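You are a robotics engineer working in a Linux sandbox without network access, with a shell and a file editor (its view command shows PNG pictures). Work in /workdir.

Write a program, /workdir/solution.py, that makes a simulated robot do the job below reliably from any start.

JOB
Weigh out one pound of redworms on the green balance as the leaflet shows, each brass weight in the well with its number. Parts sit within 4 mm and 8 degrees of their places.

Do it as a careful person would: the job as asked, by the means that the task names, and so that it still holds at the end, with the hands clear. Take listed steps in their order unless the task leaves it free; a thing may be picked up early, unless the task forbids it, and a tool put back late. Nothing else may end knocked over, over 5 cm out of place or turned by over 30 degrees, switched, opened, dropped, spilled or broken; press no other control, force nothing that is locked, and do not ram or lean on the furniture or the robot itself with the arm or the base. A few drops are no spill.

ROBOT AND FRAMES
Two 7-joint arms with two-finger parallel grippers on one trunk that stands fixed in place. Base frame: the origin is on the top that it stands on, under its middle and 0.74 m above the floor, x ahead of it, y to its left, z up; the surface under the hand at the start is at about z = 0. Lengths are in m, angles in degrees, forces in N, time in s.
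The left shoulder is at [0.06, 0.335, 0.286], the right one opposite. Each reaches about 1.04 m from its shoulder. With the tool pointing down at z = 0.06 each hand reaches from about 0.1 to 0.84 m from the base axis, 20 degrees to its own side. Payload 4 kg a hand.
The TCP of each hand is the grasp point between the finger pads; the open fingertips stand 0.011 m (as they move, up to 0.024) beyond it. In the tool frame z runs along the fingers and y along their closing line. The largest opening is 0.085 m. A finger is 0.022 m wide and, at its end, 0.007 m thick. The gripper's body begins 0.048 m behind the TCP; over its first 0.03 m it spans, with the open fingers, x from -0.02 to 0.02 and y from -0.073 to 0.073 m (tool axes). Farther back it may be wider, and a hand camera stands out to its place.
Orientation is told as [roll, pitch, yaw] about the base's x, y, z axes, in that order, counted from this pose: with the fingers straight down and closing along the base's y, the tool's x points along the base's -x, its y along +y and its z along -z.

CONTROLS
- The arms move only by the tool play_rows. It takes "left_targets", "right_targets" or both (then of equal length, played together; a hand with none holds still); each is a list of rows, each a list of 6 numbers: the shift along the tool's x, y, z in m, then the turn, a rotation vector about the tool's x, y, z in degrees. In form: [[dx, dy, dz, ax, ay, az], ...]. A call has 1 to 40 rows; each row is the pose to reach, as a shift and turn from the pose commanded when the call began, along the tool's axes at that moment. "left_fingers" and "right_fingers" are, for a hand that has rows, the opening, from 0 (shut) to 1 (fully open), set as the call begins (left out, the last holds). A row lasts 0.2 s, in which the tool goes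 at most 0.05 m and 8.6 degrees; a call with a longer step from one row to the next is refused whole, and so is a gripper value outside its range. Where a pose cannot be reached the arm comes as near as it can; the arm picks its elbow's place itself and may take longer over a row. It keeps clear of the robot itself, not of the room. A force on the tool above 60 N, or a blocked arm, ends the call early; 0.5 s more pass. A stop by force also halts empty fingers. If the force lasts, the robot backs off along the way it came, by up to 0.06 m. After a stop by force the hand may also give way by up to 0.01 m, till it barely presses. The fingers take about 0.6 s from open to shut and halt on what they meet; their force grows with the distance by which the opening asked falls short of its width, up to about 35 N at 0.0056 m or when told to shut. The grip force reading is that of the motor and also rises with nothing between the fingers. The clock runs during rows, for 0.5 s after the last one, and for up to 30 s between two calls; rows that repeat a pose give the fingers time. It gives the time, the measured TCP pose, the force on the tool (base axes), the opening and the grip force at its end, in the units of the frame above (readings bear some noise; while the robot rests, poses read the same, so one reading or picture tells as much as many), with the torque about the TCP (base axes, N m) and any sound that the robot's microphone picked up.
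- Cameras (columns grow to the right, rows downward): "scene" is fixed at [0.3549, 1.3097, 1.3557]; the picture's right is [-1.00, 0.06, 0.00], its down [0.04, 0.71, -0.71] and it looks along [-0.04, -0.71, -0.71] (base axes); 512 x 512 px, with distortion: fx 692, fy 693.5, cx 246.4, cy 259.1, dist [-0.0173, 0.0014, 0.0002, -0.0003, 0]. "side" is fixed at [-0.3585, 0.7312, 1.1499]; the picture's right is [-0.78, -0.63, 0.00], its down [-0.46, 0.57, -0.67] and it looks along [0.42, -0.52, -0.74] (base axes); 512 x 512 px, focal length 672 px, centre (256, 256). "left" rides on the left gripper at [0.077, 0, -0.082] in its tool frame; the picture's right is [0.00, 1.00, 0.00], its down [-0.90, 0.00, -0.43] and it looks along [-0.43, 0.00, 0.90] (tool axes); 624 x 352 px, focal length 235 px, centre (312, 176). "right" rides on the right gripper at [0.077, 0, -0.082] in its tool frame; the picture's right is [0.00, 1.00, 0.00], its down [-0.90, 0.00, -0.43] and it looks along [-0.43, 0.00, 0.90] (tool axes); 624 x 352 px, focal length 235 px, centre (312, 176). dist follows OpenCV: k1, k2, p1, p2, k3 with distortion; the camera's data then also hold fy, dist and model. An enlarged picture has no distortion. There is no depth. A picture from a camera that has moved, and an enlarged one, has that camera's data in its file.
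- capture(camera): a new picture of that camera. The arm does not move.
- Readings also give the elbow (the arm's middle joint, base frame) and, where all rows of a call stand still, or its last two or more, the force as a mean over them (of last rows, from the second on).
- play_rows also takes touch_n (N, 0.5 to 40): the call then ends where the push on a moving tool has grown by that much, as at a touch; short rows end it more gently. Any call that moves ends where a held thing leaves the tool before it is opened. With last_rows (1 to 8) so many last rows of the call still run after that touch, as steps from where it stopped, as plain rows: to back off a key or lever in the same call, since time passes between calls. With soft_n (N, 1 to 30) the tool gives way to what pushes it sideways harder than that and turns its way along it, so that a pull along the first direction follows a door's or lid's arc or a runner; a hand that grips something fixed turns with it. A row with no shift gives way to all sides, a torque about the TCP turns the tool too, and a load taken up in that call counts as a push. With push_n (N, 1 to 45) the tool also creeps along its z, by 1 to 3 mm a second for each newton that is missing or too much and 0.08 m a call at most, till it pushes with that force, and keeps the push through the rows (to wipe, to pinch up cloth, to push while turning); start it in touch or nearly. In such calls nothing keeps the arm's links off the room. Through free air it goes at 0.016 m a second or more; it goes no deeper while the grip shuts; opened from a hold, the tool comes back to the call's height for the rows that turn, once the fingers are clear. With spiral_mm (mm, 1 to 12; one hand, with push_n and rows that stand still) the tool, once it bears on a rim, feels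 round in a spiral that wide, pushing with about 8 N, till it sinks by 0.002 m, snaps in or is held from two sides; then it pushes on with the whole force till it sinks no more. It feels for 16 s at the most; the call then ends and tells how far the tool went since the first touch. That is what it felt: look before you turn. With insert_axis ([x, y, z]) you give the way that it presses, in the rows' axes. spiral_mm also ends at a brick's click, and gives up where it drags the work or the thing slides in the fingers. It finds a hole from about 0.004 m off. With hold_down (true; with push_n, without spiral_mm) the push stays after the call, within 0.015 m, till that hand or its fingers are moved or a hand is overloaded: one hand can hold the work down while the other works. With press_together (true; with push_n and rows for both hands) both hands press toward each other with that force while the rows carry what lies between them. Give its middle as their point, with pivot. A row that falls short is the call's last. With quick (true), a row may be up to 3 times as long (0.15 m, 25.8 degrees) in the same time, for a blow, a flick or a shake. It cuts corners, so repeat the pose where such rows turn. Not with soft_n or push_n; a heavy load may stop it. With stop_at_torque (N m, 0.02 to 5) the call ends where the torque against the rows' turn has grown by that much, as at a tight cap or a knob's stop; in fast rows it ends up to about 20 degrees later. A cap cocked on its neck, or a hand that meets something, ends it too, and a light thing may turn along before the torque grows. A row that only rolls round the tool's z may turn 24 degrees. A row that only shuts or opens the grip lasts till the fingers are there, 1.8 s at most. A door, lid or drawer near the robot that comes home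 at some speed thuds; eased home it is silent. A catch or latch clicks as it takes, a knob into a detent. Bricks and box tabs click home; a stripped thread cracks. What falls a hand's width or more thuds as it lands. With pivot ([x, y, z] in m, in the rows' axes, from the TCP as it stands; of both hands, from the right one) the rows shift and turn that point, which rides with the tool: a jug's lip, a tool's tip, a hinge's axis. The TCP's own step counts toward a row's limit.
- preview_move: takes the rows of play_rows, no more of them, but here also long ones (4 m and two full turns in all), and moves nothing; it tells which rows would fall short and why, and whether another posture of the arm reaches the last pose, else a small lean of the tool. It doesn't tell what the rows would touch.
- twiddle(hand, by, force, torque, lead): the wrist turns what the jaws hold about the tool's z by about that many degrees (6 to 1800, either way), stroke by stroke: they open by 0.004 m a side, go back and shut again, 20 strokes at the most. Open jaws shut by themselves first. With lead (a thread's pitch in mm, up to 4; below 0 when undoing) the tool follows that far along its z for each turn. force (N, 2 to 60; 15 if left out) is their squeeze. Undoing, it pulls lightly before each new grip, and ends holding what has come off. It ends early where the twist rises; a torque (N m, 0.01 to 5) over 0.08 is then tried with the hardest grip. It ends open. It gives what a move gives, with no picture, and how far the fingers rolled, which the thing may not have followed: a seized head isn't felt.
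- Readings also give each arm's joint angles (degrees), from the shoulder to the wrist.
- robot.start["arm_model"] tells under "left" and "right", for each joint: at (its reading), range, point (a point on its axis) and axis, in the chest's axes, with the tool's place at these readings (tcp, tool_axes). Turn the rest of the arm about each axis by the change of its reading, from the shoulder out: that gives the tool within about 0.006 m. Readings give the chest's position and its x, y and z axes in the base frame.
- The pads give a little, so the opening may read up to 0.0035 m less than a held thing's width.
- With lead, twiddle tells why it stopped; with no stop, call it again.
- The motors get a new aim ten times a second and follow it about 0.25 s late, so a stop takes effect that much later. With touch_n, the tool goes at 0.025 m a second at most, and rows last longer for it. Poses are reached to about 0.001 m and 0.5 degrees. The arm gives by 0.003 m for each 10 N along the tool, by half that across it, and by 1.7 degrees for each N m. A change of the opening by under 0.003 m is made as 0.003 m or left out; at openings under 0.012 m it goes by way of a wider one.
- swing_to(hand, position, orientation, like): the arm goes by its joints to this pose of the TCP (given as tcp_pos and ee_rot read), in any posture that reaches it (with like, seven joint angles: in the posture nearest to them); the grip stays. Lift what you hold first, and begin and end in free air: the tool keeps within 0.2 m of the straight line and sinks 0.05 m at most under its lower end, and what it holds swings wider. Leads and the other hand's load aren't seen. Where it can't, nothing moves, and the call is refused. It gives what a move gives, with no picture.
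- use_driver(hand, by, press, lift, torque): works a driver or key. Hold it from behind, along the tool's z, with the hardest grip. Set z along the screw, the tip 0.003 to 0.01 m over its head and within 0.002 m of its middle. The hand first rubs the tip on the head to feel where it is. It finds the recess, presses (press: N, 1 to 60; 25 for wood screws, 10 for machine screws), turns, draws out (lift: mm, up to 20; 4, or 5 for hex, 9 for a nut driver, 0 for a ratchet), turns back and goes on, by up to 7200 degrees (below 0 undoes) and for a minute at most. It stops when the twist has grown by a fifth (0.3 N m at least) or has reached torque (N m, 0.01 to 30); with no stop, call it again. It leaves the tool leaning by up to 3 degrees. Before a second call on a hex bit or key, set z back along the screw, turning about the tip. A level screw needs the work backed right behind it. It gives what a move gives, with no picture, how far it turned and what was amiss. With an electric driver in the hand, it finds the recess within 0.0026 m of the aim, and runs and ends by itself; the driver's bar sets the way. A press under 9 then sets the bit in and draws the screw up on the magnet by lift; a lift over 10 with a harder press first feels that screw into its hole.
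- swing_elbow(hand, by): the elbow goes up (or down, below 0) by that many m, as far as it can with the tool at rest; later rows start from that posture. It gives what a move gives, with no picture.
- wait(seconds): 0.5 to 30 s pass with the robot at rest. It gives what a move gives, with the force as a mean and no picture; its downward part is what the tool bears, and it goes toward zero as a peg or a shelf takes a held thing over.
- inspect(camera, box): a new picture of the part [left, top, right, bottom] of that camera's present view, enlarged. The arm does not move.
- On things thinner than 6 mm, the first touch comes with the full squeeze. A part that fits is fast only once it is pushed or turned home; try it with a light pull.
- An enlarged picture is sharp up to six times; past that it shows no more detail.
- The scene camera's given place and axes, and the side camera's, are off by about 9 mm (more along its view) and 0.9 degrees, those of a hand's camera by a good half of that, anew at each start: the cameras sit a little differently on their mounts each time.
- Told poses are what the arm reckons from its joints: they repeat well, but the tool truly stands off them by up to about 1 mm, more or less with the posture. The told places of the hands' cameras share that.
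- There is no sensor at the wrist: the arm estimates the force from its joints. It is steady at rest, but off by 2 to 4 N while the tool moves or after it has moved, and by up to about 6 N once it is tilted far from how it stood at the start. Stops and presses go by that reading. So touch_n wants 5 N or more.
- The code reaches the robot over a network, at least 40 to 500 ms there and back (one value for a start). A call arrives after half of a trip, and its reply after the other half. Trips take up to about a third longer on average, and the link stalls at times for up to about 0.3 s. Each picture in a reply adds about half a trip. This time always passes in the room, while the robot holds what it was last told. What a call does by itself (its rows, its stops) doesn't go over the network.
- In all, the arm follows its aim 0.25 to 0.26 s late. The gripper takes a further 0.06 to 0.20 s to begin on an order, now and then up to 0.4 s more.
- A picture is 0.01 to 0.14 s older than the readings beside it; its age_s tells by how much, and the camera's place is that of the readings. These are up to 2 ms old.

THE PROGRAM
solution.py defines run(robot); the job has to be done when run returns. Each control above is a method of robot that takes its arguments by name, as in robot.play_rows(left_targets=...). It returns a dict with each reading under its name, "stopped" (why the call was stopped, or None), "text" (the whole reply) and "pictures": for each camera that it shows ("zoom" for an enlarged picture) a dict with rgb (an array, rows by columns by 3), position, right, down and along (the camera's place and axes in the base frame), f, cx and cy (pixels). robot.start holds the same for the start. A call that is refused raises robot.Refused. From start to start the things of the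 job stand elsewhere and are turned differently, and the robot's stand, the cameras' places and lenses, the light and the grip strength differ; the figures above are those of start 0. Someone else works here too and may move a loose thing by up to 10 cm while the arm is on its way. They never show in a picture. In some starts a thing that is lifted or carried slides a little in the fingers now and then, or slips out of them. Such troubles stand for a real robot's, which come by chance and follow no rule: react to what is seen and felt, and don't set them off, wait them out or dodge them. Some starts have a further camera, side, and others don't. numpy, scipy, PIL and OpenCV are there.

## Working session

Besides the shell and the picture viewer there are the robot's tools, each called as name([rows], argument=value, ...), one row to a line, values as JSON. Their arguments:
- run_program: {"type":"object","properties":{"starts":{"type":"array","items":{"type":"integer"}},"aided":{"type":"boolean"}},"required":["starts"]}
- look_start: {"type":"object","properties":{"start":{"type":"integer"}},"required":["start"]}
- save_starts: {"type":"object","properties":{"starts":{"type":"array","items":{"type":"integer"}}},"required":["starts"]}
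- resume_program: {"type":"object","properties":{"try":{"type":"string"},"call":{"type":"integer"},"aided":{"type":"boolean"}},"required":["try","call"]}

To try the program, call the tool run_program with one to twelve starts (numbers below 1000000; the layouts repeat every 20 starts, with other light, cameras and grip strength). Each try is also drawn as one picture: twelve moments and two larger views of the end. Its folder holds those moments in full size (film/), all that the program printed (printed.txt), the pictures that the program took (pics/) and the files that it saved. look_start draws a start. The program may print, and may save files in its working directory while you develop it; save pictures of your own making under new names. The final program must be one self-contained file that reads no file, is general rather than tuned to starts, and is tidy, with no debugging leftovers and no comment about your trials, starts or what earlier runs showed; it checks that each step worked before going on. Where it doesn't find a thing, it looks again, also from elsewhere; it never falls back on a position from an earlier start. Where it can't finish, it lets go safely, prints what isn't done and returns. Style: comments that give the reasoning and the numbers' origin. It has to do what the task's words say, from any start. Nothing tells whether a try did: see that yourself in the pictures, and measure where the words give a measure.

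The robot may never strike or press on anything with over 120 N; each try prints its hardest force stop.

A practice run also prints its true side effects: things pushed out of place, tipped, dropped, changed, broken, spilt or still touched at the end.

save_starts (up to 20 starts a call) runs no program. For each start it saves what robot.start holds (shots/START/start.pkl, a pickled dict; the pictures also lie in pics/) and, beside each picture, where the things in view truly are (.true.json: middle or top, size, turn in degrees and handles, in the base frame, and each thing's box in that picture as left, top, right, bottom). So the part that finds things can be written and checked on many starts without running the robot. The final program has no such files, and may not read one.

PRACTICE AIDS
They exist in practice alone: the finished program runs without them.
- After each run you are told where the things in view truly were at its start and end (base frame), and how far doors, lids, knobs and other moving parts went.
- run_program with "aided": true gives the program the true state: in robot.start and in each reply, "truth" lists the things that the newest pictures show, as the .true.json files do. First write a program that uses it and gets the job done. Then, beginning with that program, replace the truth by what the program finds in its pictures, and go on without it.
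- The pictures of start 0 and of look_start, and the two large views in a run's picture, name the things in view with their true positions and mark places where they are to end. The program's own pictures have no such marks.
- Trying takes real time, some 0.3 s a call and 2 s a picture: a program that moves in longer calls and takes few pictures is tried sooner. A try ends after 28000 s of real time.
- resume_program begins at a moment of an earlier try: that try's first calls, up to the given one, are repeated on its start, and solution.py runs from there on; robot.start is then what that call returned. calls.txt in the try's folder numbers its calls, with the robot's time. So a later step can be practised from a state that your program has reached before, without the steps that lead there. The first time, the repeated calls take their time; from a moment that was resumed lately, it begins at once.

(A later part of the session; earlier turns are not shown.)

```bash
cd /workdir; cat src/50_arm.py
```

```text
# ----------------------------------------------------------------------------
# An arm: its state, its clearance and its moves
# ----------------------------------------------------------------------------
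class Setback(Exception):
    """A move or step did not go as planned. doubted: things that may not be where they were believed to be."""

    def __init__(self, reason, *doubted):
        super().__init__(reason)
        self.doubted = doubted


class NoWay(Setback):
    """A move was not begun, for want of a free way."""


class Arm:
    TRANSIT = 0.02  # clearance asked of a swing, whose way is known less well than that of rows

    def __init__(self, robot, name, chain, room):
        self.robot, self.name, self.chain, self.room = robot, name, chain, room
        self.camera, self.other = Camera(robot.start, name), None
        self.lag = np.eye(4)  # from the pose that the last picture told to the one that was asked
        self.held, self.grip = None, None  # the thing in the fingers, and its pose in the tool frame
        self.read(robot.start)

    def read(self, reply, aim=None):
        """Rows count from the commanded pose, so that is kept unless the arm stopped or fell far short.

        The measured pose bears 0.4 mm of noise, and gives by 3 mm under 10 N.
        """
        self.q = np.array(reply[self.name + "_joint angles"])
        self.width = reply[self.name + "_width"]
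        self.pose = tool_pose(reply, self.name)
        miss = twist(inv(aim) @ self.pose) if aim is not None else np.ones(6)
        reached = not reply["stopped"] and np.linalg.norm(miss[:3]) < 0.007 and np.linalg.norm(miss[3:]) < 0.05
        if reached:
            self.pose = aim
        if self.held:
            self.held.pose = self.pose @ self.grip
            if self.width < 0.004:  # the thinnest part of anything is a weight's neck, 9 mm
                lost, self.held = self.held, None
                raise Setback(f"the {lost.shape.name} slipped out of the fingers", lost)
        return reached

    def look(self, thing=None, spare=0.0):
        """A picture from the hand's camera, enlarged to the thing and that much round it."""
        picture = None
        if thing:
            seen = carry(inv(self.pose @ self.camera.mount), thing.shell)
            depth = np.maximum(seen[:, 2:], 0.02)
            uv, margin = seen[:, :2] / depth * self.camera.f + self.camera.centre, spare * self.camera.f / depth
            corners = np.clip([(uv - margin).min(0), (uv + margin).max(0)], 0, self.camera.size).astype(int)
            part = (corners[1] - corners[0]) / self.camera.size
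            if part.min() > 0.02 and part.max() < 0.9:
                with suppress(self.robot.Refused):
                    picture = self.robot.inspect(camera=self.name, box=corners.ravel().tolist())["pictures"]["zoom"]
        view = View(self.camera, picture or self.robot.capture(camera=self.name)["pictures"][self.name], self.width)
        self.lag = inv(view.tool) @ self.pose
        return view

    # -- clearance ------------------------------------------------------------
    def balls(self):
        balls = hand_balls(round(self.width, 3))
        if self.held:
            balls = np.r_[balls, np.c_[carry(self.grip, self.held.shape.shell), np.zeros(len(self.held.shape.shell))]]
        return balls

    def hand_gap(self, poses, balls, skip=(), floor=0.0):
        return self.room.gap(spread(poses, balls), balls[:, 3], [self.held, *skip], floor=floor)

    def body(self, q, balls):
        """Centres and radii of the large balls of hand and arm."""
        tool, points, _ = self.chain.forward(q)
        links, radii = link_balls(points)
        large = np.r_[balls[balls[:, 3] > 0.02], [[0, 0, -0.035, 0.08]]]
        return np.concatenate([links, spread(tool, large)], 1), np.r_[radii, large[:, 3]]

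    def arm_gap(self, q, balls):
        """Clearance of the links from the room, and of links and hand from the rest of the robot."""
        mine, radii = self.body(q, balls)
        gap = self.room.gap(mine[:, :10], radii[:10], [self.held], columns=False)
        theirs, their_radii = self.other.body(self.other.q[None], self.other.balls())
        theirs = np.r_[theirs[0], self.other.chain.shoulder - [0 * Z, 0.1 * Z, 0.2 * Z]]
        their_radii = np.r_[their_radii, 0.07, 0.05, 0.05]
        apart = np.linalg.norm(mine[:, :, None] - theirs, axis=3) - radii[:, None] - their_radii
        own = np.concatenate([np.tile(self.chain.shoulder, (len(q), 1, 1)), mine[:, :3]], 1)
        folded = np.linalg.norm(mine[:, 9:, None] - own[:, None], axis=3) - radii[9:, None] - 0.06
        return np.minimum(gap, np.minimum(apart.min((1, 2)), folded.min((1, 2))) - Room.SELF_MARGIN)

    def gaps(self, q, floor=0.0):
        balls = self.balls()
        return np.array([self.hand_gap(self.chain.forward(q)[0], balls, floor=floor), self.arm_gap(q, balls)])

    def gap(self, q, floor=0.0):
        return self.gaps(q, floor).min(0)

    def effort(self, q, start=None):
        """A cost for reaching postures: travel, a swivelled elbow, a straight wrist, near limits."""
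        travel = np.abs(q - (self.q if start is None else start)) @ [1, 1, 0.7, 0.7, 0.5, 0.5, 0.4]
        return (travel / 400 + np.abs(q[:, 2]) / 150 + np.maximum(25 - np.abs(q[:, 5]), 0) / 25
                + np.maximum(12 - self.chain.slack(q), 0) / 12)

    # -- ways through free air ------------------------------------------------
    def clear_between(self, a, b, need, floor=0.0):
        q = np.linspace(a, b, 2 + int(np.abs(b - a).max() / 1.5))
        return self.gap(q[::6], floor).min() >= need and self.gap(q, floor).min() >= need

    def raised(self, q, height):
        """The postures that lift the tool from q, leaning it upright on the way if need be."""
        pose = self.chain.pose(q)
        outward = unit((pose[:3, 3] - self.chain.shoulder) * [1, 1, 0])
        for away in (0, 0.5, 1):
            up, reached = self.chain.follow([q], (rigid(height * (Z + away * outward)) @ pose)[None], 6)
            if reached[0] and self.chain.slack(up)[0] > 1:
                return up[0]
        return q

    def route(self, goal):
        """Postures to swing through to the goal: straight if free, else over the top, else round."""
        start = self.q
        needs = np.clip(self.gap(np.array([start, goal])), -0.002, self.TRANSIT) - 0.001
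        # If an end is in a narrow place, the way to it may be as narrow, but only if no wider one is found.
        for need in dict.fromkeys([self.TRANSIT - 0.001, max(needs.min(), 0.002)]):
            for h0, h1 in ((0, 0), (0.05, 0), (0, 0.05), (0.06, 0.06), (0.12, 0.04), (0.04, 0.12),
                           (0.12, 0.12), (0.2, 0.1), (0.1, 0.2), (0.2, 0.2)):
                a = self.raised(start, h0) if h0 else start
                b = self.raised(goal, h1) if h1 else goal
                if (self.clear_between(a, b, need, self.room.travel + self.TRANSIT - need)
                        and self.clear_between(start, a, needs[0]) and self.clear_between(b, goal, needs[1])):
                    return [a, b, goal]
        return self.detour(start, goal, needs)

    def detour(self, start, goal, needs):
        """Grows a tree of free swings from each end, through random postures, until they meet."""
        rng = np.random.default_rng(0)
        trees = [[[start]], [[goal]]]
        low, high = np.minimum(start, goal) - 35, np.maximum(start, goal) + 35
        for turn in range(400):
            side = turn % 2
            aim = np.clip(rng.uniform(low, high), *(self.chain.range + [3, -3]).T)
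            way = min(trees[side], key=lambda w: np.abs(w[-1] - aim).sum())
            aim = way[-1] + (aim - way[-1]) * rng.uniform(0.15, 0.7)
            roomy = self.gap(aim[None], self.room.travel)[0] >= self.TRANSIT
            if not roomy or not self.clear_between(way[-1], aim, needs[side]):
                continue
            trees[side].append(way + [aim])
            back = min(trees[1 - side], key=lambda w: np.abs(w[-1] - aim).sum())
            if self.clear_between(aim, back[-1], needs[1 - side]):
                way = way + [aim] + back[::-1]
                return (way[::-1] if side else way)[1:]
        raise NoWay(f"no free way for the {self.name} arm")

    def escape(self, need):
        """If the clearance is less than need, makes a short straight move along which it only grows."""
        now = self.gaps(self.q[None])
        if now.min() >= need:
            return
        best, goal, lengths = now.min(), None, np.linspace(0.01, 0.15, 15)
        # Back along the fingers is the way they came; another must be clearly better to be taken.
        for way in [-self.pose[:3, 2], *unit(np.array([w for w in product((-1, 0, 1), repeat=3) if any(w)]))]:
            poses = np.array([rigid(length * way) @ self.pose for length in lengths])
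            q, reached = self.chain.follow(np.tile(self.q, (len(poses), 1)), poses, 8)
            gaps = self.gaps(q)
            # Hand and links each keep what clearance they have won, up to the need.
            growing = (gaps > np.minimum(np.maximum.accumulate(np.c_[now, gaps[:, :-1]], 1), need) - 0.001).all(0)
            merit = np.where(np.cumprod(growing & reached & (self.chain.slack(q) > 0)),
                             np.minimum(gaps.min(0), self.TRANSIT + 0.005) - 0.02 * lengths, -1)
            if merit.max() > best + 0.002:
                best, goal = merit.max(), poses[merit.argmax()]
        if goal is not None:
            self.move([goal], step=0.008)

    def go(self, goal, pose=None):
        """Swings to a posture; pose is the exact one that it stands for."""
        self.escape(0.002)
        way = self.route(goal)
        for i, q in enumerate(way):
            # Swings of at most 70 degrees stay near the straight line, as swing_to demands.
            # The last joint only spins the tool.
            span = np.abs(q - self.q) * [1, 1, 1, 1, 1, 1, 0.4]
            last = i == len(way) - 1
            if not last and (np.abs(q - self.q).max() < 1 or np.array_equal(q, goal)):
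                continue
            stops = np.linspace(self.q, q, 2 + int(span.max() / 70))[1:]
            for k, stop in enumerate(stops):
                exact = last and pose is not None and k == len(stops) - 1
                self.swing(stop, pose if exact else self.chain.pose(stop))

    def visit(self, poses):
        """Goes to the easiest of the poses that is free. Tells whether there was one."""
        q, index = self.chain.solve(np.array(poses))
        free = np.flatnonzero(self.gap(q) > 0.01) if len(q) else index
        for i in free[np.argsort(self.effort(q[free]) + index[free])[:3]]:
            with suppress(NoWay):
                self.go(q[i], poses[index[i]])
                return True
        return False

    def park(self):
        """Out of the other arm's way: to its own side, as far as the wall allows, and well above the bench."""
        side = np.sign(self.chain.shoulder[1])
        spot = np.array([0.3, max(0.55 * side, self.room.span[0] + 0.14), 0.34])
        if np.linalg.norm(self.pose[:3, 3] - spot) > 0.01:
            if not self.visit([rigid(spot) @ spin(Z, side * yaw) @ FINGERS_DOWN for yaw in (170, 130, 90)]):
                raise NoWay(f"no room to park the {self.name} arm")

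    def swing(self, q, pose):
        turn = Rotation.from_matrix((pose @ FINGERS_DOWN)[:3, :3]).as_euler("xyz", degrees=True)
        try:
            reply = self.robot.swing_to(hand=self.name, position=pose[:3, 3].tolist(),
                                        orientation=turn.tolist(), like=q.tolist())
        except self.robot.Refused:
            between = np.linspace(self.q, q, 3 + int(np.abs(q - self.q).max() / 10))[1:-1]
            if not self.move([*self.chain.forward(between)[0], pose], step=0.03):
                raise Setback(f"the {self.name} arm could not swing there")
            return
        if not self.read(reply, pose):
            raise Setback(f"the {self.name} arm stopped on its way: {reply['stopped']}")

    # -- straight moves -------------------------------------------------------
    def rows(self, poses, step):
        rows, at = [], self.pose
        for pose in poses:
            change = twist(inv(at) @ pose)
            n = int(max(np.linalg.norm(change[:3]) / step, np.degrees(np.linalg.norm(change[3:])) / 6)) + 1
            rows += [twist(inv(self.pose) @ blend(at, pose, k / n)) for k in range(1, n + 1)]
            at = pose
        return [[*row[:3].tolist(), *np.degrees(row[3:]).tolist()] for row in rows]

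    def play(self, rows, aim, **options):
        try:
            reply = self.robot.play_rows(**{self.name + "_targets": rows}, **options)
        except self.robot.Refused as refusal:
            raise Setback(f"a move of the {self.name} arm was refused: {refusal}") from refusal
        return self.read(reply, aim)

    def move(self, poses, step=0.012, **options):
        """Straight lines through the poses, step metres a row. Tells whether it got there."""
        rows = self.rows(poses, step)
        if len(rows) > 40:
            half = len(poses) // 2
            first = poses[:half] if half else [blend(self.pose, poses[0], 0.5)]
            return self.move(first, step, **options) and self.move(poses[half:], step, **options)
        return self.play(rows, poses[-1], **options)

    def set_fingers(self, width):
        """Five rows at rest give the fingers their 0.6 s and the delay before they begin."""
        self.play([[0] * 6] * 5, self.pose, **{self.name + "_fingers": float(np.clip(width / FULL_OPENING, 0, 1))})

    def open(self):
        """Opens the fingers wide, out of the camera's view, after rising as far as that takes."""
        if self.width < FULL_OPENING - 0.005:
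            for up in (0, 0.03, 0.06, 0.1):
                pose = shifted(self.pose, 0, up)
                if self.hand_gap(pose[None], hand_balls(FULL_OPENING))[0] > 0.005:
                    break
            if up:
                self.move([pose])
            self.set_fingers(FULL_OPENING)
```

```bash
cd /workdir; sed -n '110,135p' runs/019_start114/diag.txt | cut -c1-240; echo; cat src/75_plan.py
```

```text
[178 1276.4s] gauge 0.80 cup of re at(240.0,-49.8,208.6) tilt 0.2 yaw -31.6 slid (-0.0,0.2,0.3) [-0.2  0.   0.1] lag (-0.9,-1.7,-0.4) 
[179 1276.4s] refit ok  0.93 white cup at(262.4,-9.6,111.2) tilt 0.1 yaw 103.6 moved(0.4,0.2,0.2) 0.1deg views [179]
[180 1282.5s]    rows right 6 {'touch_n': 7} tcp (238.3,-46.8,170.2) F [0.2, 2.8, -1.3] w 0.0549 g 31.7
[181 1282.5s] gauge 0.81 cup of re at(238.7,-48.4,144.1) tilt 0.8 yaw -31.8 slid (0.1,0.0,0.0) [-0.5  0.2  0.4] lag (-0.5,-1.4,0.0) 
[182 1282.5s] refit ok  0.87 white cup at(262.1,-9.8,110.9) tilt 0.2 yaw 103.6 moved(-0.2,-0.2,-0.3) 0.1deg views [182]
[183 1285.5s]    rows right 8 {'touch_n': 10} tcp (238.4,-47.1,150.8) F [0.3, 1.9, 1.7] w 0.0549 g 31.3
[184 1285.5s] gauge 0.83 cup of re at(238.8,-48.2,124.3) tilt 0.5 yaw -31.2 slid (-0.1,-0.1,0.1) [-0.4 -0.1 -0. ] lag (-0.6,-1.1,0.8) 
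[185 1288.3s]    rows right 4 {} tcp (238.6,-47.2,155.7) F [0.4, 2.1, -2.3] w 0.0549 g 31.7
[186 1290.1s]    rows right 5 {'right_fingers': 0.729} tcp (238.5,-47.2,155.7) F [0.3, 2.0, -1.3] w 0.0623 g 0.0
[187 1292.5s]    rows right 9 {} tcp (256.1,-40.0,223.8) F [-1.4, 1.1, -1.2] w 0.0623 g 0.1
[188 1294.3s]    rows right 5 {'right_fingers': 1.0} tcp (255.9,-39.9,223.4) F [-1.2, 1.1, -1.2] w 0.0853 g 0.0
[189 1294.3s] refit ok  0.93 white cup at(262.2,-9.7,110.8) tilt 0.2 yaw 103.5 moved(0.1,0.1,-0.0) 0.1deg views [189]
[190 1294.3s] refit ok  0.84 cup of re at(239.2,-47.7,128.5) tilt 0.6 yaw -31.3 moved(0.4,0.7,-1.0) 0.6deg views [190]
[190 1294.3s] PLAN (29s) right cup of re at(258.4,-209.9,35.1) tilt 86.7 yaw -17.8 cost 4.58 hold lean 15 z 65 w 55 open 69 final True goal(223.6,14.0,96.0)
[190 1294.3s] SETBACK no free way for the right arm [] @ ['carry_out', 'take', 'approach', 'go', 'route', 'detour']
[190 1294.3s] PLAN (31s) right cup of re at(258.4,-209.9,35.1) tilt 86.7 yaw -17.8 cost 4.58 hold lean 15 z 65 w 55 open 69 final True goal(223.6,14.0,96.0)
[190 1294.3s] SETBACK no free way for the right arm [] @ ['carry_out', 'take', 'approach', 'go', 'route', 'detour']
[190 1294.3s] PLAN (31s) right cup of re at(258.4,-209.9,35.1) tilt 86.7 yaw -17.8 cost 4.58 hold lean 15 z 65 w 55 open 69 final True goal(223.6,14.0,96.0)
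[190 1294.3s] SETBACK no free way for the right arm [] @ ['carry_out', 'take', 'approach', 'go', 'route', 'detour']
[190 1294.3s] PLAN (36s) right cup of re at(258.4,-209.9,35.1) tilt 86.7 yaw -17.8 cost 4.58 hold lean 15 z 65 w 55 open 69 final True goal(223.6,14.0,96.0)
[190 1294.3s] SETBACK no free way for the right arm [] @ ['carry_out', 'take', 'approach', 'go', 'route', 'detour']
[190 1294.3s] PLAN (31s) right cup of re at(258.4,-209.9,35.1) tilt 86.7 yaw -17.8 cost 4.58 hold lean 15 z 65 w 55 open 69 final True goal(223.6,14.0,96.0)
[190 1294.3s] SETBACK no free way for the right arm [] @ ['carry_out', 'take', 'approach', 'go', 'route', 'detour']
[190 1294.3s] PLAN (35s) right cup of re at(258.4,-209.9,35.1) tilt 86.7 yaw -17.8 cost 4.58 hold lean 15 z 65 w 55 open 69 final True goal(223.6,14.0,96.0)
[190 1294.3s] SETBACK no free way for the right arm [] @ ['carry_out', 'take', 'approach', 'go', 'route', 'detour']
[190 1294.3s] PLAN (35s) right cup of re at(258.4,-209.9,35.1) tilt 86.7 yaw -17.8 cost 4.58 hold lean 15 z 65 w 55 open 69 final True goal(223.6,14.0,96.0)

# ----------------------------------------------------------------------------
# Choosing how to take a thing and how to set it down
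# ----------------------------------------------------------------------------
BACK = 0.07    # the hand comes and goes this far along its own z
RISE = 0.015   # a thing first goes straight up by this much: past a well's rim or a board's edge
HOVER = 0.08   # and comes straight down from this high: above the cups that are already there
TIGHT = 0.001  # the least clearance that is planned with
STEEPEST = 76  # degrees from the vertical; beyond that the wrist comes down on the bench
SPARE = (0.014, 0.007)  # how much wider than the thing the fingers open: at ease, or in a tight spot

# pose: the tool's, in the thing's frame. width: that of the thing between the pads.
Hold = namedtuple("Hold", "cost pose width")
# goal: the thing's pose when set down. q: the posture above it. final: that is its place, not a stop on the way.
Stow = namedtuple("Stow", "cost goal q final")
Plan = namedtuple("Plan", "cost arm thing place hold opening q stow")
# pose: the tool's as the stroke begins, in the thing's frame. q: the posture from which the hand comes to that.
Push = namedtuple("Push", "cost arm thing pose stroke q")


def crowding(gap):
    """A cost for little clearance. From 8 mm on there is none."""
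    return np.where(gap < TIGHT, np.inf, 2 * (1 - np.minimum(gap, 0.008) / 0.008) ** 2)


def lean_of(poses):
    """Degrees by which the fingers point away from straight down."""
    return np.degrees(np.arccos(np.clip(-poses[..., 2, 2], -1, 1)))


def pinches(shape, low, high, width, lean):
    """Pad positions on one round stretch at one lean: (cost, reach past the axis, depth below the top, pose).

    The pads touch the stretch along a line; the longer that is, the less the thing can swivel.
    """
    tip, axis = fingertip(width), np.linspace(low, high, 60)[:, None] * Z
    # The axis crosses the pad's middle line at this height on the thing, this far behind the tips.
    for height, behind in product(np.arange(low - 0.006, high, 0.0015),
                                  np.r_[-3:7, 8, 11, 15, 20] / 1000 if lean else (0,)):
        pose = rigid(height * Z) @ spin(Y, lean) @ FINGERS_DOWN @ rigid((behind - tip) * Z)
        x, _, z = carry(inv(pose), axis).T
        length = (high - low) * np.mean((abs(x) < PAD_HALF - 0.0015) & (z < tip - 0.002) & (z > tip - 0.034))
        corners = carry(pose, [(-PAD_HALF, 0, tip), (PAD_HALF, 0, tip)])
        past, deep = (-np.sign(lean) * corners[:, 0]).max(), shape.shell[:, 2].max() - corners[:, 2].min()
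        cost = 1.5 * max(0, 1 - length / min(high - low, 0.024)) + 0.25 * (lean / 45) ** 2 + 10 * deep
        if length >= 0.004:
            # While the tips stay well short of the thing's far side, their reach is no matter.
            yield cost, max(past, width / 2 - 0.006), deep, pose


@lru_cache(maxsize=None)
def holds(shape):
    """Ways to pinch a shape, up to a spin about its axis."""
    found, length = [], shape.shell[:, 2].max()
    if shape in WEIGHTS:  # one that lies along the balance's foot is free only at its two ends
        for side, past in product((-90, 90), (0.001, 0.004)):
            pose = rigid(length / 2 * Z) @ spin(X, side) @ rigid((past - fingertip(length)) * Z)
            found.append(Hold(1.5 - 100 * past, pose, length))
    for (low, high, width), lean in product(shape.grips, range(-135, 136, 15) if shape.round else range(-30, 31, 15)):
        balls, kept = hand_balls(round(width + 0.006, 3)), []
        for cost, past, deep, pose in sorted(pinches(shape, low, high, width, lean), key=lambda row: row[0]):
            # A worse hold is worth having only if it takes up clearly less room than the better ones.
            if any(c <= cost and p < past + 0.0009 and d < deep + 0.003 for c, p, d in kept):
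                continue
            # The fingers must pass the rest of the thing, if possible even when they go 2 or 4 mm too deep.
            centres = spread(np.array([shifted(pose, back) for back in (-0.004, -0.002, 0, 0.01, 0.02, 0.04)]), balls)
            gaps = np.min([distance(solid, centres) - balls[:, 3] for solid in shape.solids], (0, 2))
            if gaps[2:].min() > 0.0015:
                cost += 0.4 * np.sum(gaps[:2] <= 0.0015)
                if not any(c <= cost and p < past + 0.0009 and d < deep + 0.003 for c, p, d in kept):
                    kept.append((cost, past, deep))
                    found.append(Hold(cost, pose, width))
    return found


def stances(arm, poses, sweeps, away, skip):
    """For each tool pose, a cost and the posture from which the arm comes to it.

    sweeps: (opening, back, up) for each stage at which the hand must be clear. away: (back, up)
    of the poses that the arm must reach as well; the posture is that of the first of them.
    """
    gap, costs, postures = np.full(len(poses), AMPLE), np.full(len(poses), np.inf), np.zeros((len(poses), 7))
    for width, back, up in sweeps:
        live = np.flatnonzero(gap >= TIGHT)
        if len(live):
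            stage = arm.hand_gap(shifted(poses[live], back, up), hand_balls(round(width, 3)), skip)
            gap[live] = np.minimum(gap[live], stage)
    live = np.flatnonzero(gap >= TIGHT)
    q, index = arm.chain.solve(poses[live]) if len(live) else (None, live)
    if len(index):
        index = live[index]
        cost = crowding(gap[index]) + 0.5 * (lean_of(poses[index]) / 45) ** 2
        room = np.full(len(q), AMPLE)
        for back, up in [(0, 0), *away[::-1]]:
            ready, reached = arm.chain.follow(q, shifted(poses[index], back, up))
            cost[~reached | (arm.chain.slack(ready) < 2)] = np.inf
            room = np.minimum(room, arm.arm_gap(ready, hand_balls(0.04)))
        # The links, and the hand where a swing leaves it, want more room than the fingers do.
        room = np.minimum(room, arm.hand_gap(shifted(poses[index], back, up), hand_balls(0.04), skip))
        cost += crowding((room - 0.005) / 2) + 0.5 * (arm.effort(q) + arm.effort(ready, q))
        for i in np.argsort(-cost):
            costs[index[i]], postures[index[i]] = cost[i], ready[i]
    return costs, postures


def load_gap(scene, thing, poses, skip):
    """The clearance of a thing at each of the poses from all but the things to skip and the bench."""
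    points = spread(poses, thing.shape.shell)
    return scene.room.gap(points, np.zeros(points.shape[1]), [thing, *skip], floor=-1)


def free_spots(scene, arm, thing):
    """Flat, open places within the arm's easy reach, on a board or on the bare bench."""
    points = np.array([(x, y, 0) for x in np.arange(0.2, 0.56, 0.02) for y in np.arange(*scene.room.span, 0.02)])
    reach = np.linalg.norm((points - arm.chain.shoulder)[:, :2], axis=1)
    good = (reach > 0.27) & (reach < 0.6)
    for board in scene.all(BOARD):
        outside = (np.abs(carry(inv(board.pose), points)[:, :2]) - Board.HALF).max(1)
        good &= np.abs(outside) > thing.shape.radius + 0.01
        points[outside < 0, 2] = Board.THICK
    shells = [other.shell for other in scene.things if other is not thing and other.shape is not BOARD]
    clear = np.min([np.linalg.norm(points[:, None, :2] - shell[:, :2], axis=2).min(1) for shell in shells], 0)
    walls = np.minimum(np.abs(points[:, 1:2] - scene.room.span).min(1), scene.room.x_max - points[:, 0])
    merit = (np.minimum(clear - thing.shape.radius, 0.08) + 0.3 * np.minimum(walls, 0.3) - 0.3 * np.abs(reach - 0.42)
             - 0.03 * np.linalg.norm(points - thing.middle, axis=1))
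    merit[~good | (clear < thing.shape.radius + 0.015)] = -np.inf
    spots = []
    while len(spots) < 3 and np.isfinite(merit.max()):
        spots.append(points[merit.argmax()])
        merit[np.linalg.norm(points - spots[-1], axis=1) < 0.08] = -np.inf
    return spots


def destinations(scene, arm, thing, place):
    """(costs, poses, final): the thing's place; else upright at a free spot; else lying there."""
    found = []
    if place:
        seat = scene.seat(place)
        way = np.array([shifted(seat, 0, up) for up in np.linspace(0.01, HOVER, 5)])
        if load_gap(scene, thing, way, scene.all(place.carrier)).min() > 0:
            found.append((np.zeros(1), np.array([seat @ spin(Z, turn) for turn in thing.shape.turns]), True))
    stops = np.array([rigid(spot) @ spin(Z, turn)
                      for spot, turn in product(free_spots(scene, arm, thing), range(0, 360, 30))])
    if len(stops):
        found.append((np.full(1, 1.6), stops, False))
    if len(stops) and tilt(thing.pose) > 45:
        # One that stands on its head is first laid on its side, rolled whichever way suits the hand.
        poses = [thing.pose] if tilt(thing.pose) < 125 else [spin(Y, 90) @ spin(Z, roll) for roll in range(0, 360, 15)]
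        # It must then lie so that the hand can come at it from its top end, 55 degrees off the vertical.
        top = np.degrees(np.arctan2(poses[0][1, 2], poses[0][0, 2]))
        again = stops @ rigid(0.03 * Z) @ spin(Z, top) @ spin(Y, 55) @ FINGERS_DOWN
        costs, _ = stances(arm, again, [(FULL_OPENING, BACK, 0), (0.05, 0, 0)], [(BACK, 0)], [thing])
        for pose in poses:
            below = [*carry(pose, thing.shape.middle)[:2], carry(pose, thing.shape.shell)[:, 2].min()]
            found.append((5 + np.minimum(costs, 4), stops @ inv(rigid(below)) @ pose, False))
    return found


def best_stow(arm, thing, hold, ends, worst=np.inf):
    """The best way to set down a thing that is held like this, if one costs less than worst."""
    best = None
    sweeps = [(hold.width, 0, up) for up in (0, 0.012, 0.025, 0.045, HOVER)]
    sweeps += [(hold.width + SPARE[1], back, 0) for back in (0, 0.02, 0.04, BACK)]
    for extra, goals, final in ends:
        if extra.min() < worst and lean_of(goals @ hold.pose).min() < STEEPEST:
            costs, postures = stances(arm, goals @ hold.pose, sweeps, [(0, HOVER), (BACK, 0)], [thing])
            # A leaning hand sees and feels less well; a close fit is better made after a new grip.
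            costs += extra + final * (lean_of(hold.pose) / 45) ** 2
            i = costs.argmin()
            if costs[i] < worst:
                worst, best = costs[i], Stow(costs[i], goals[i], postures[i], final)
    return best


def plan_move(scene, arm, thing, place):
    """The best way for this arm to bring the thing to its place or nearer to that, or None."""
    if thing.shape.round and tilt(thing.pose) > 3:  # so that one of the spins closes the fingers level
        thing.pose = thing.pose @ spin(Z, np.degrees(np.arctan2(thing.pose[2, 1], thing.pose[2, 0])))
    table, spins = holds(thing.shape), np.array([spin(Z, turn) for turn in range(0, 360, 15)])
    poses = np.array([thing.pose @ spins @ hold.pose for hold in table])
    ends, best = destinations(scene, arm, thing, place), None
    touching = min(0.001, load_gap(scene, thing, thing.pose[None], scene.all(BOARD))[0]) - 0.001
    least = np.array([hold.cost for hold in table]) + 0.5 * (lean_of(poses).min(1) / 45) ** 2
    for row in np.argsort(least):
        hold, worst = table[row], best.cost if best else np.inf
        if least[row] + 0.7 > worst:  # what the postures cost at the very least, as a rule
            break
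        grasps = poses[row][lean_of(poses[row]) < STEEPEST]
        if not len(grasps):
            continue
        lifted = np.min([load_gap(scene, thing, shifted(grasps, back, RISE) @ inv(grasps) @ thing.pose,
                                  scene.all(BOARD)) for back in (0, 0.02, 0.04, BACK)], 0)
        grasps = grasps[lifted >= touching]
        for extra, spare in zip((0, 0.8), SPARE):
            sweeps = [(hold.width, 0, 0), *((hold.width + spare, back, 0) for back in (0, 0.01, 0.022, 0.04)),
                      (FULL_OPENING, BACK, 0), (hold.width, 0, RISE), (hold.width, 0.035, RISE)]
            costs, postures = stances(arm, grasps, sweeps, [(BACK, 0), (BACK, RISE)], [thing])
            costs += hold.cost + extra
            # A round thing may be set down with any spin, so how it was taken up does not matter to that.
            for i in np.argsort(costs)[:1 if thing.shape.round else None]:
                if costs[i] >= worst:
                    break
                taken = hold._replace(pose=inv(thing.pose) @ grasps[i])
                stow = best_stow(arm, thing, taken, ends, worst - costs[i])
                if stow:
                    worst = costs[i] + stow.cost
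                    best = Plan(worst, arm, thing, place, taken, hold.width + spare, postures[i], stow)
            if len(grasps) == 0 or costs.min() < hold.cost + 1.3:
                break
    return best


def plan_push(scene, arm, thing):
    """The best way for this arm to push a weight or cup into the open with shut fingers, or None."""
    bottom, top = thing.shell[:, 2].min(), thing.shell[:, 2].max()
    body = carry(thing.pose, np.mean(thing.shape.grips[0][:2]) * Z)
    under = scene.all(BOARD) if bottom > Board.THICK / 2 else []
    touching = min(0.001, load_gap(scene, thing, thing.pose[None], under)[0]) - 0.001
    balls, lengths, pushes = hand_balls(0.0), np.linspace(0.01, 0.06, 6), []
    # Tool poses that have the lowest 5 mm of the fingertips, which do the pushing, standing on the origin.
    tools = np.array([spin(Z, yaw) @ spin(Y, pitch) @ spin(X, roll) @ FINGERS_DOWN
                      for yaw, pitch, roll in product(range(0, 360, 20), range(-54, 55, 18), (-25, 0, 25))])
    for tool, points in zip(tools, spread(tools, balls) - balls[:, 3:] * Z):
        lowest = points[:, 2].min()
        tool[:3, 3] -= [*points[points[:, 2] < lowest + 0.005, :2].mean(0), lowest]
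    for way in (spin(Z, turn)[:3, 0] for turn in range(0, 360, 20)):
        free = load_gap(scene, thing, np.array([rigid(length * way) @ thing.pose for length in lengths]), under)
        travel = lengths[np.cumprod(free >= touching) > 0].max(initial=0)
        # What a push is worth: the room that it wins for a ball the size of the hand, above the thing.
        above = (body + travel * way + 0.07 * Z)[None, None]
        worth = 60 * scene.room.gap(above, np.full(1, 0.07), [thing], floor=-1)[0] + 20 * travel
        start, stroke = body - (((body - thing.shell) @ way).max() + 0.012) * way, (0.012 + travel) * way
        for share in (0.25, 0.65) if travel > 0.015 else ():  # low if there is room, else over the balance's foot
            poses = rigid((*start[:2], bottom + share * (top - bottom))) @ tools
            for part in (0.25, 0.5, 0.75):
                poses = poses[arm.hand_gap(rigid(part * stroke) @ poses, balls, [thing]) >= TIGHT]
            sweeps = [(0, back, 0) for back in (0, 0.02, 0.04, BACK)]
            costs, postures = stances(arm, poses, sweeps + [(FULL_OPENING, BACK, 0)], [(BACK, 0)], [])
            costs += stances(arm, rigid(stroke) @ poses, sweeps, [(BACK, 0)], [thing])[0]
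            pushes += [Push(costs[i] / 4 + share - worth, arm, thing, inv(thing.pose) @ poses[i], stroke, postures[i])
                       for i in np.argsort(costs)[:1] if np.isfinite(costs[i])]
    return min(pushes, key=itemgetter(0), default=None)


def choose(scene, places):
    """The plan to carry out next. Wells nearest the dial go first, while there is room round them."""
    dial = carry(scene.all(BALANCE)[0].pose, 0.012 * Y)
    places = sorted((place for place in places if scene.all(place.carrier)),
                    key=lambda place: np.linalg.norm((scene.seat(place)[:3, 3] - dial)[:2]))
    jobs = [(thing, place) for shape in dict.fromkeys(place.shape for place in places)
            for place in [next(place for place in places if place.shape is shape)]
            for thing in scene.loose(shape) if not scene.riders(thing)]  # a tray is only carried empty
    # What lies on the balance is in the way, so it goes first; what stands near an arm's foot goes last.
    jobs.sort(key=lambda job: -min(np.linalg.norm((job[0].middle - arm.chain.shoulder)[:2]) for arm in scene.arms)
              - (job[0].middle[2] > 0.08))
    best = None
    for rank in (0, 1):
        for thing, place in jobs:
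            arm = scene.nearest_arms(thing)[rank]
            arm.other.park()
            plan = plan_move(scene, arm, thing, place)
            if plan and (not best or plan.cost + 1.5 * rank < best.cost):
                best = plan._replace(cost=plan.cost + 1.5 * rank)
            if best and best.cost < 3:
                return best
        if best and best.cost < 8:
            return best
    return best
```

```bash
cd /workdir; cat src/80_handle.py
```

```text
# ----------------------------------------------------------------------------
# Taking and setting down
# ----------------------------------------------------------------------------
TOUCH = 7  # newtons; the estimate is off by up to 4 while the tool moves
FIRM = 10  # the same, plus the 4.5 N with which the loaded beam pushes back


def gauge(scene, arm):
    """Measures how the held thing sits in the fingers, which may have pushed it or let it slide."""
    thing, blockers = arm.held, scene.room.blockers([arm.held])
    # The pads centre it and line it up: it can only have slid in their plane or swivelled about the closing line.
    doubts = doubt((0.002, 0.0007), 0.002, (1, 4), 2, inv(arm.grip))
    view = arm.look(thing, 0.015)
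    share, seen = refined(Thing(thing.shape, view.tool @ arm.grip), [view], doubts, blockers)
    if share < CLEAR:
        wide = arm.look(thing, 0.03)
        guesses = [Thing(thing.shape, wide.tool @ rigid((x, 0, z)) @ spin(Y, turn) @ arm.grip)
                   for x, z, turn in product((-0.005, 0, 0.005), (0, 0.006, 0.012, 0.018), (-30, -15, 0, 15, 30))]
        better, slid = refined(best_fit(guesses, [wide], 1.5 * doubts, 0.003, blockers)[1], [wide], doubts, blockers)
        # The best of sixty guesses gains up to 0.1 by chance alone, and more among the many edges of worms.
        if better > max(FOUND, share + (0.22 if thing.shape.clear else 0.13)):
            share, seen, view = better, slid, wide
    if share < FAINT - 0.1:  # in front of its like, a thing shows fewer of its edges than it otherwise would
        raise Setback(f"the {thing.shape.name} is not as expected in the fingers", thing)
    measured = inv(view.tool) @ seen.pose
    # Reflections in a cup's wall put its fit off by about 1 mm, so half of a small change is believed.
    small = thing.shape.clear and np.linalg.norm((measured - arm.grip)[:3, 3]) < 0.004
    arm.grip = blend(arm.grip, measured, 0 if share < FAINT else 0.5 if small else 1)
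    thing.pose = view.tool @ arm.grip


def locate(scene, arm, thing, doubts):
    """Measures a thing anew from where the hand is; each posture has its own small error."""
    if not scene.refit(thing, [arm.look(thing, 0.015)], doubts):
        raise Setback(f"the {thing.shape.name} is no longer where it was", thing)


def approach(scene, plan, pose, opening):
    """Brings the hand to a pose that is told in the thing's frame, after a last look at the thing."""
    arm, thing, before = plan.arm, plan.thing, plan.thing.middle
    arm.go(plan.q, shifted(thing.pose @ pose, BACK))
    locate(scene, arm, thing, doubt(0.003, 0.001, 1.5, 2))
    if np.linalg.norm(thing.middle - before) > 0.004:  # more than the plan's clearances allow for
        raise Setback(f"the {thing.shape.name} has shifted")
    goal = thing.pose @ pose @ arm.lag
    arm.set_fingers(opening)
    if not arm.move([shifted(goal, BACK - 0.01), goal], touch_n=TOUCH):
        raise Setback(f"the hand was stopped short of the {thing.shape.name}", thing)


def push(scene, plan):
    approach(scene, plan, plan.pose, 0)
    plan.arm.move([rigid(plan.stroke) @ plan.arm.pose], touch_n=FIRM)
    plan.arm.move([shifted(plan.arm.pose, BACK)], step=0.008)


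def take(scene, plan):
    arm, thing, hold, name = plan.arm, plan.thing, plan.hold, plan.thing.shape.name
    approach(scene, plan, hold.pose, plan.opening)
    grasp = arm.pose
    arm.set_fingers(0)
    if not -0.007 < arm.width - hold.width < 0.003:  # the pads give by up to 3.5 mm
        arm.set_fingers(plan.opening)
        raise Setback(f"the fingers did not close on the {name} as they should", thing)
    arm.held, arm.grip, thing.place = thing, inv(hold.pose), None
    if not arm.move([shifted(grasp, 0, RISE), shifted(grasp, BACK, RISE)], step=0.008):
        raise Setback(f"the {name} could not be lifted", thing)


def lower(scene, arm, place, goal):
    """Brings the held thing down into its place. The play is 1.5 mm, so it is measured on the way."""
    thing, carrier = arm.held, scene.all(place.carrier)[0]
    turn = spin(Z, heading(inv(scene.seat(place)) @ goal))
    lowest = Balance.LOWEST + (Tray.FLOOR if thing.shape.round else 0)

    def aim(height, aside=(0, 0)):
        return rigid((*aside, height)) @ scene.seat(place) @ turn @ inv(arm.grip) @ arm.lag

    if thing.shape.round:
        locate(scene, arm, carrier, doubt(0.002, 0.004, 0.3, 1.5))
    # The rim stands 8 mm above the seat. After a miss, the next tries feel round about.
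    for aside in 0.0015 * np.array([(0, 0), (0, 0), (1, 0), (-0.5, 0.87), (-0.5, -0.87)]):
        if not arm.move([aim(0.014)], touch_n=TOUCH):
            raise Setback(f"something is in the way of the {thing.shape.name}", carrier)
        gauge(scene, arm)
        if thing.shape.round:
            scene.refit(carrier, [arm.look(carrier, 0.005)], doubt(0.0007, 0.001, 0.2, 0.4))
        # A raised pan gives way, so only near its stop does the height tell the seat from the rim.
        sink = max(0.0005, scene.seat(place)[2, 3] - lowest - 0.0005)
        arm.move([aim(0.012, aside), aim(-sink, aside)], step=0.003, touch_n=FIRM)
        # On a rim it may swivel in the fingers instead of stopping the arm: the foot's highest point tells.
        lag = arm.lag
        gauge(scene, arm)
        arm.lag = lag  # that picture was taken while the arm gave
        if carry(thing.pose, thing.shape.foot)[:, 2].max() < lowest + 0.005:
            if sink > 0.002:
                arm.move([aim(0, aside)], step=0.002)  # lets the pan come back gently
            return
        arm.move([shifted(arm.pose, 0, 0.014)], step=0.004)
    raise Setback(f"the {thing.shape.name} would not go into its place", carrier)


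def release(arm, width):
    arm.held = None
    arm.set_fingers(max(width, arm.width) + SPARE[1])
    arm.move([shifted(arm.pose, BACK)], step=0.008)
    arm.open()


def put(scene, plan):
    """Sets the held thing down: in its place if there is a way, else at a free spot. Tells which."""
    arm, thing, place, width, stow = plan.arm, plan.thing, plan.place, plan.hold.width, plan.stow
    for _ in range(3):  # it may slide in the fingers on the way, and then the way is chosen anew
        grip = arm.grip
        stow = best_stow(arm, thing, Hold(0, inv(grip), width), destinations(scene, arm, thing, place)) or stow
        arm.go(stow.q, shifted(stow.goal @ inv(grip), 0, HOVER))
        gauge(scene, arm)
        slid = twist(inv(grip) @ arm.grip)
        if np.linalg.norm(slid[:3]) < 0.003 and np.linalg.norm(slid[3:]) < np.radians(6):
            break
    if stow.final:
        lower(scene, arm, place, stow.goal)
    else:
        down = stow.goal @ inv(arm.grip) @ arm.lag
        arm.move([shifted(down, 0, HOVER - 0.01), shifted(down, 0, -0.002)], touch_n=TOUCH)
    release(arm, width)
    return stow.final


def perches(shape):
    """Poses, told from the seat, in which one side of the foot rests on the rim, 8 mm up."""
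    for turn, over in product(range(0, 360, 45), (0.003, 0.007)):
        half = carry(spin(Z, -turn), shape.foot)[:, 0].max()
        lean = turned_about(np.eye(4), -half * X, spin(Y, -np.degrees(np.arctan2(0.008, 2 * half - over))))
        yield spin(Z, turn) @ rigid(over * X) @ lean @ spin(Z, -turn)


def verify(scene, thing, place, views):
    """Makes sure that a thing sits in its place. A bad or faint result earns pictures from two more sides."""
    shape = thing.shape
    doubts = doubt(0.0015, 0.002, 3, 0) if shape.round else doubt(0.0015, 0.004, 1, 1.5)
    seat = scene.seat(place) @ spin(Z, heading(inv(scene.seat(place)) @ thing.pose))
    for enough in (CLEAR, FOUND):
        if shape.round:
            thing.pose = seat
        share = scene.refit(thing, views, doubts)
        rival, perched = best_fit([Thing(shape, seat @ pose) for pose in perches(shape)], views, doubts, 0.002,
                                  scene.room.blockers([thing]))
        if rival > max(share + 0.03, FAINT):
            share, thing.pose = rival, perched.pose
        if share >= enough and scene.sits(thing, place):
            thing.pose = thing.pose @ aligned(Z, thing.pose[2, :3])  # what sits in its place stands level
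            return
        if enough == CLEAR:
            views = views + scene.close_views(thing, (35, 35), 0.015, views)
    thing.place = None
    raise Setback(f"the {shape.name} does not sit right", *([] if share >= FOUND else [thing]))


def carry_out(scene, plan):
    arm, thing, place = plan.arm, plan.thing, plan.place
    carrier = scene.all(place.carrier)[0] if place else None
    arm.other.park()
    if plan.stow.final and place.carrier is BALANCE:
        # A tray hides its pan. So the pan is measured first, from the posture that will bring the tray.
        arm.go(plan.stow.q)
        locate(scene, arm, carrier, doubt(0.002, 0.001, 0, 1))
    take(scene, plan)
    gauge(scene, arm)
    if not put(scene, plan):
        locate(scene, arm, thing, doubt(0.002, 0.002, 3, 2))
        scene.settle(thing)
        return
    thing.place = place
    if thing.shape.round:  # the pan may have moved when the fingers let go
        scene.refit(carrier, [arm.look(carrier, 0.01)], doubt(0.001, 0.004, 0.3, 1))
    verify(scene, thing, place, [arm.look(thing, 0.015)])


def let_go(scene, arm):
    """After a setback: sets down whatever is held, by feel, and takes the hand out into free air."""
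    thing = arm.held
    if thing:
        arm.move([shifted(arm.pose, 0, max(0.015, HOVER + 0.03 - thing.shell[:, 2].min()))], step=0.008)
        stow = best_stow(arm, thing, Hold(0, inv(arm.grip), arm.width), destinations(scene, arm, thing, None))
        with suppress(NoWay):
            if stow:
                arm.go(stow.q, shifted(stow.goal @ inv(arm.grip), 0, HOVER))
        arm.move([shifted(arm.pose, 0, -thing.shell[:, 2].min() - 0.01)], touch_n=TOUCH)
        release(arm, arm.width)
    arm.escape(Arm.TRANSIT)
    arm.open()
    return [thing] if thing else []
```

```bash
cd /workdir; wc -c dev/replay.py dev/wrap.py dev/upto.py dev/from114.py dev/mkresume.py dev/fake.py dev/stress.py dev/drops.py; cat dev/replay.py; echo -----; cat dev/upto.py; echo -----; cut -c1-200 dev/from114.py | head -60
```

```text
 1941 dev/replay.py
 6016 dev/wrap.py
  305 dev/upto.py
 2948 dev/from114.py
 1251 dev/mkresume.py
 1363 dev/fake.py
 1207 dev/stress.py
 2705 dev/drops.py
17736 total
# replay.py RUNDIR [upto]: runs that try's own solution.py (or src with SRC=1) on its recorded replies
import sys,os,pickle,glob,numpy as np,cv2
sys.path.insert(0,'/workdir/dev')
from mont import *
np.set_printoptions(precision=3,suppress=True,linewidth=200)
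class End(BaseException): pass
def records(d):
    f=open(d+'/rec.pkl','rb'); o=[]
    while True:
        try: o.append(pickle.load(f))
        except (EOFError,pickle.UnpicklingError): return o
class Player:
    class Refused(Exception): pass
    def __init__(s,d,upto=10**9): s.L=records(d); s.start=s.L[0]; s.i=0; s.upto=upto
    def __getattr__(s,name):
        def call(**kw):
            s.i+=1
            if s.i>=len(s.L) or s.i>s.upto: raise End
            n,k,r=s.L[s.i]
            if n!=name: print('DIVERGED at',s.i,n,name); raise End
            if isinstance(r,str): raise s.Refused(r)
            return r
        return call
def rundir(d): return d if os.path.isdir(d) else sorted(glob.glob(f'/workdir/runs/{d}*'))[0]
def program(d=None):
    code=open(d+'/solution.py').read() if d else ''.join(open(f).read() for f in sorted(glob.glob('/workdir/src/[0-9]*.py'))+['/workdir/dev/wrap.py'])
    fn=f'/tmp/prog{os.getpid()}.py'; open(fn,'w').write(code); ns={}; exec(compile(code,fn,'exec'),ns); return ns
def replay(d,upto=10**9,src=False):
    d=rundir(d); ns=program(None if src else d)
    try: ns['run'](Player(d,upto),False,f'/tmp/diag{os.getpid()}.txt')
    except End: pass
    return ns
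def draw(ns,view,things,text='',zoom=1,cols=((0,255,0),(255,0,255),(255,255,0))):
    im=cv2.resize(view.rgb[:,:,::-1].astype(np.uint8),None,fx=zoom,fy=zoom,interpolation=cv2.INTER_CUBIC)
    for t,col in zip(things,cols):
        if t is None: continue
        e=ns['visible_edges'](t,view,[])
        for u in view.project(ns['carry'](t.pose,e[:,:3])): cv2.circle(im,tuple((((u+.5)*zoom-.5)*16).round().astype(int)),12,col,-1,cv2.LINE_AA,4)
    return label(im,text)
-----
# upto.py RUN n out: replays a try's own program to call n and saves the scene's state
import sys; sys.path.insert(0,'/workdir/dev')
from replay import *
ns=replay(sys.argv[1],int(sys.argv[2]))
pickle.dump(ns['_S']['states']+[ns['_state'](ns['_S']['scene'])],open(rundir(sys.argv[1])+'/states.pkl','wb'))
-----

_THINGS, _CAMS = pickle.loads(zlib.decompress(base64.b64decode("eJytln00VGkcx0dLpKi0UlFNL2ejIiKNdmYeuypl2orFRqQZc5kyZqZrJGIojGKKc1y1Hb0dq0K2JGpoZh7JS4lUEpJSmyjWS96SNHvHTJ3Tno35Y58/5s75zufe5/P7zXPvfaI0
def _run(robot):
    robot.start = _START
    sc = _S['scene'] = Scene(robot); shapes = {s.name: s for s in (*WANTED, BOARD, LEAFLET)}
    for name, lean, pose in _THINGS:
        sc.things.append(Thing(TIPPED[lean > 0] if lean else shapes[name], pose))
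    sc.note_places(); sc.room.learn_bounds(sc.all(LEAFLET)[0]); sc.room.travel = .078; sc.floor = [Thing(FLOOR, sc.all(LEAFLET)[0].pose)]
    for a, (e, c) in zip(sc.arms, _CAMS): a.camera.error, a.camera.cast = e, c
    reply = robot.wait(seconds=0.5)
    for a in sc.arms: a.read(reply)
    sc.search([Thing(TWO, rigid((0.14, 0.328, 0.03)))], ())
    print('done', work(sc))
    for a in sc.arms: a.park()
```

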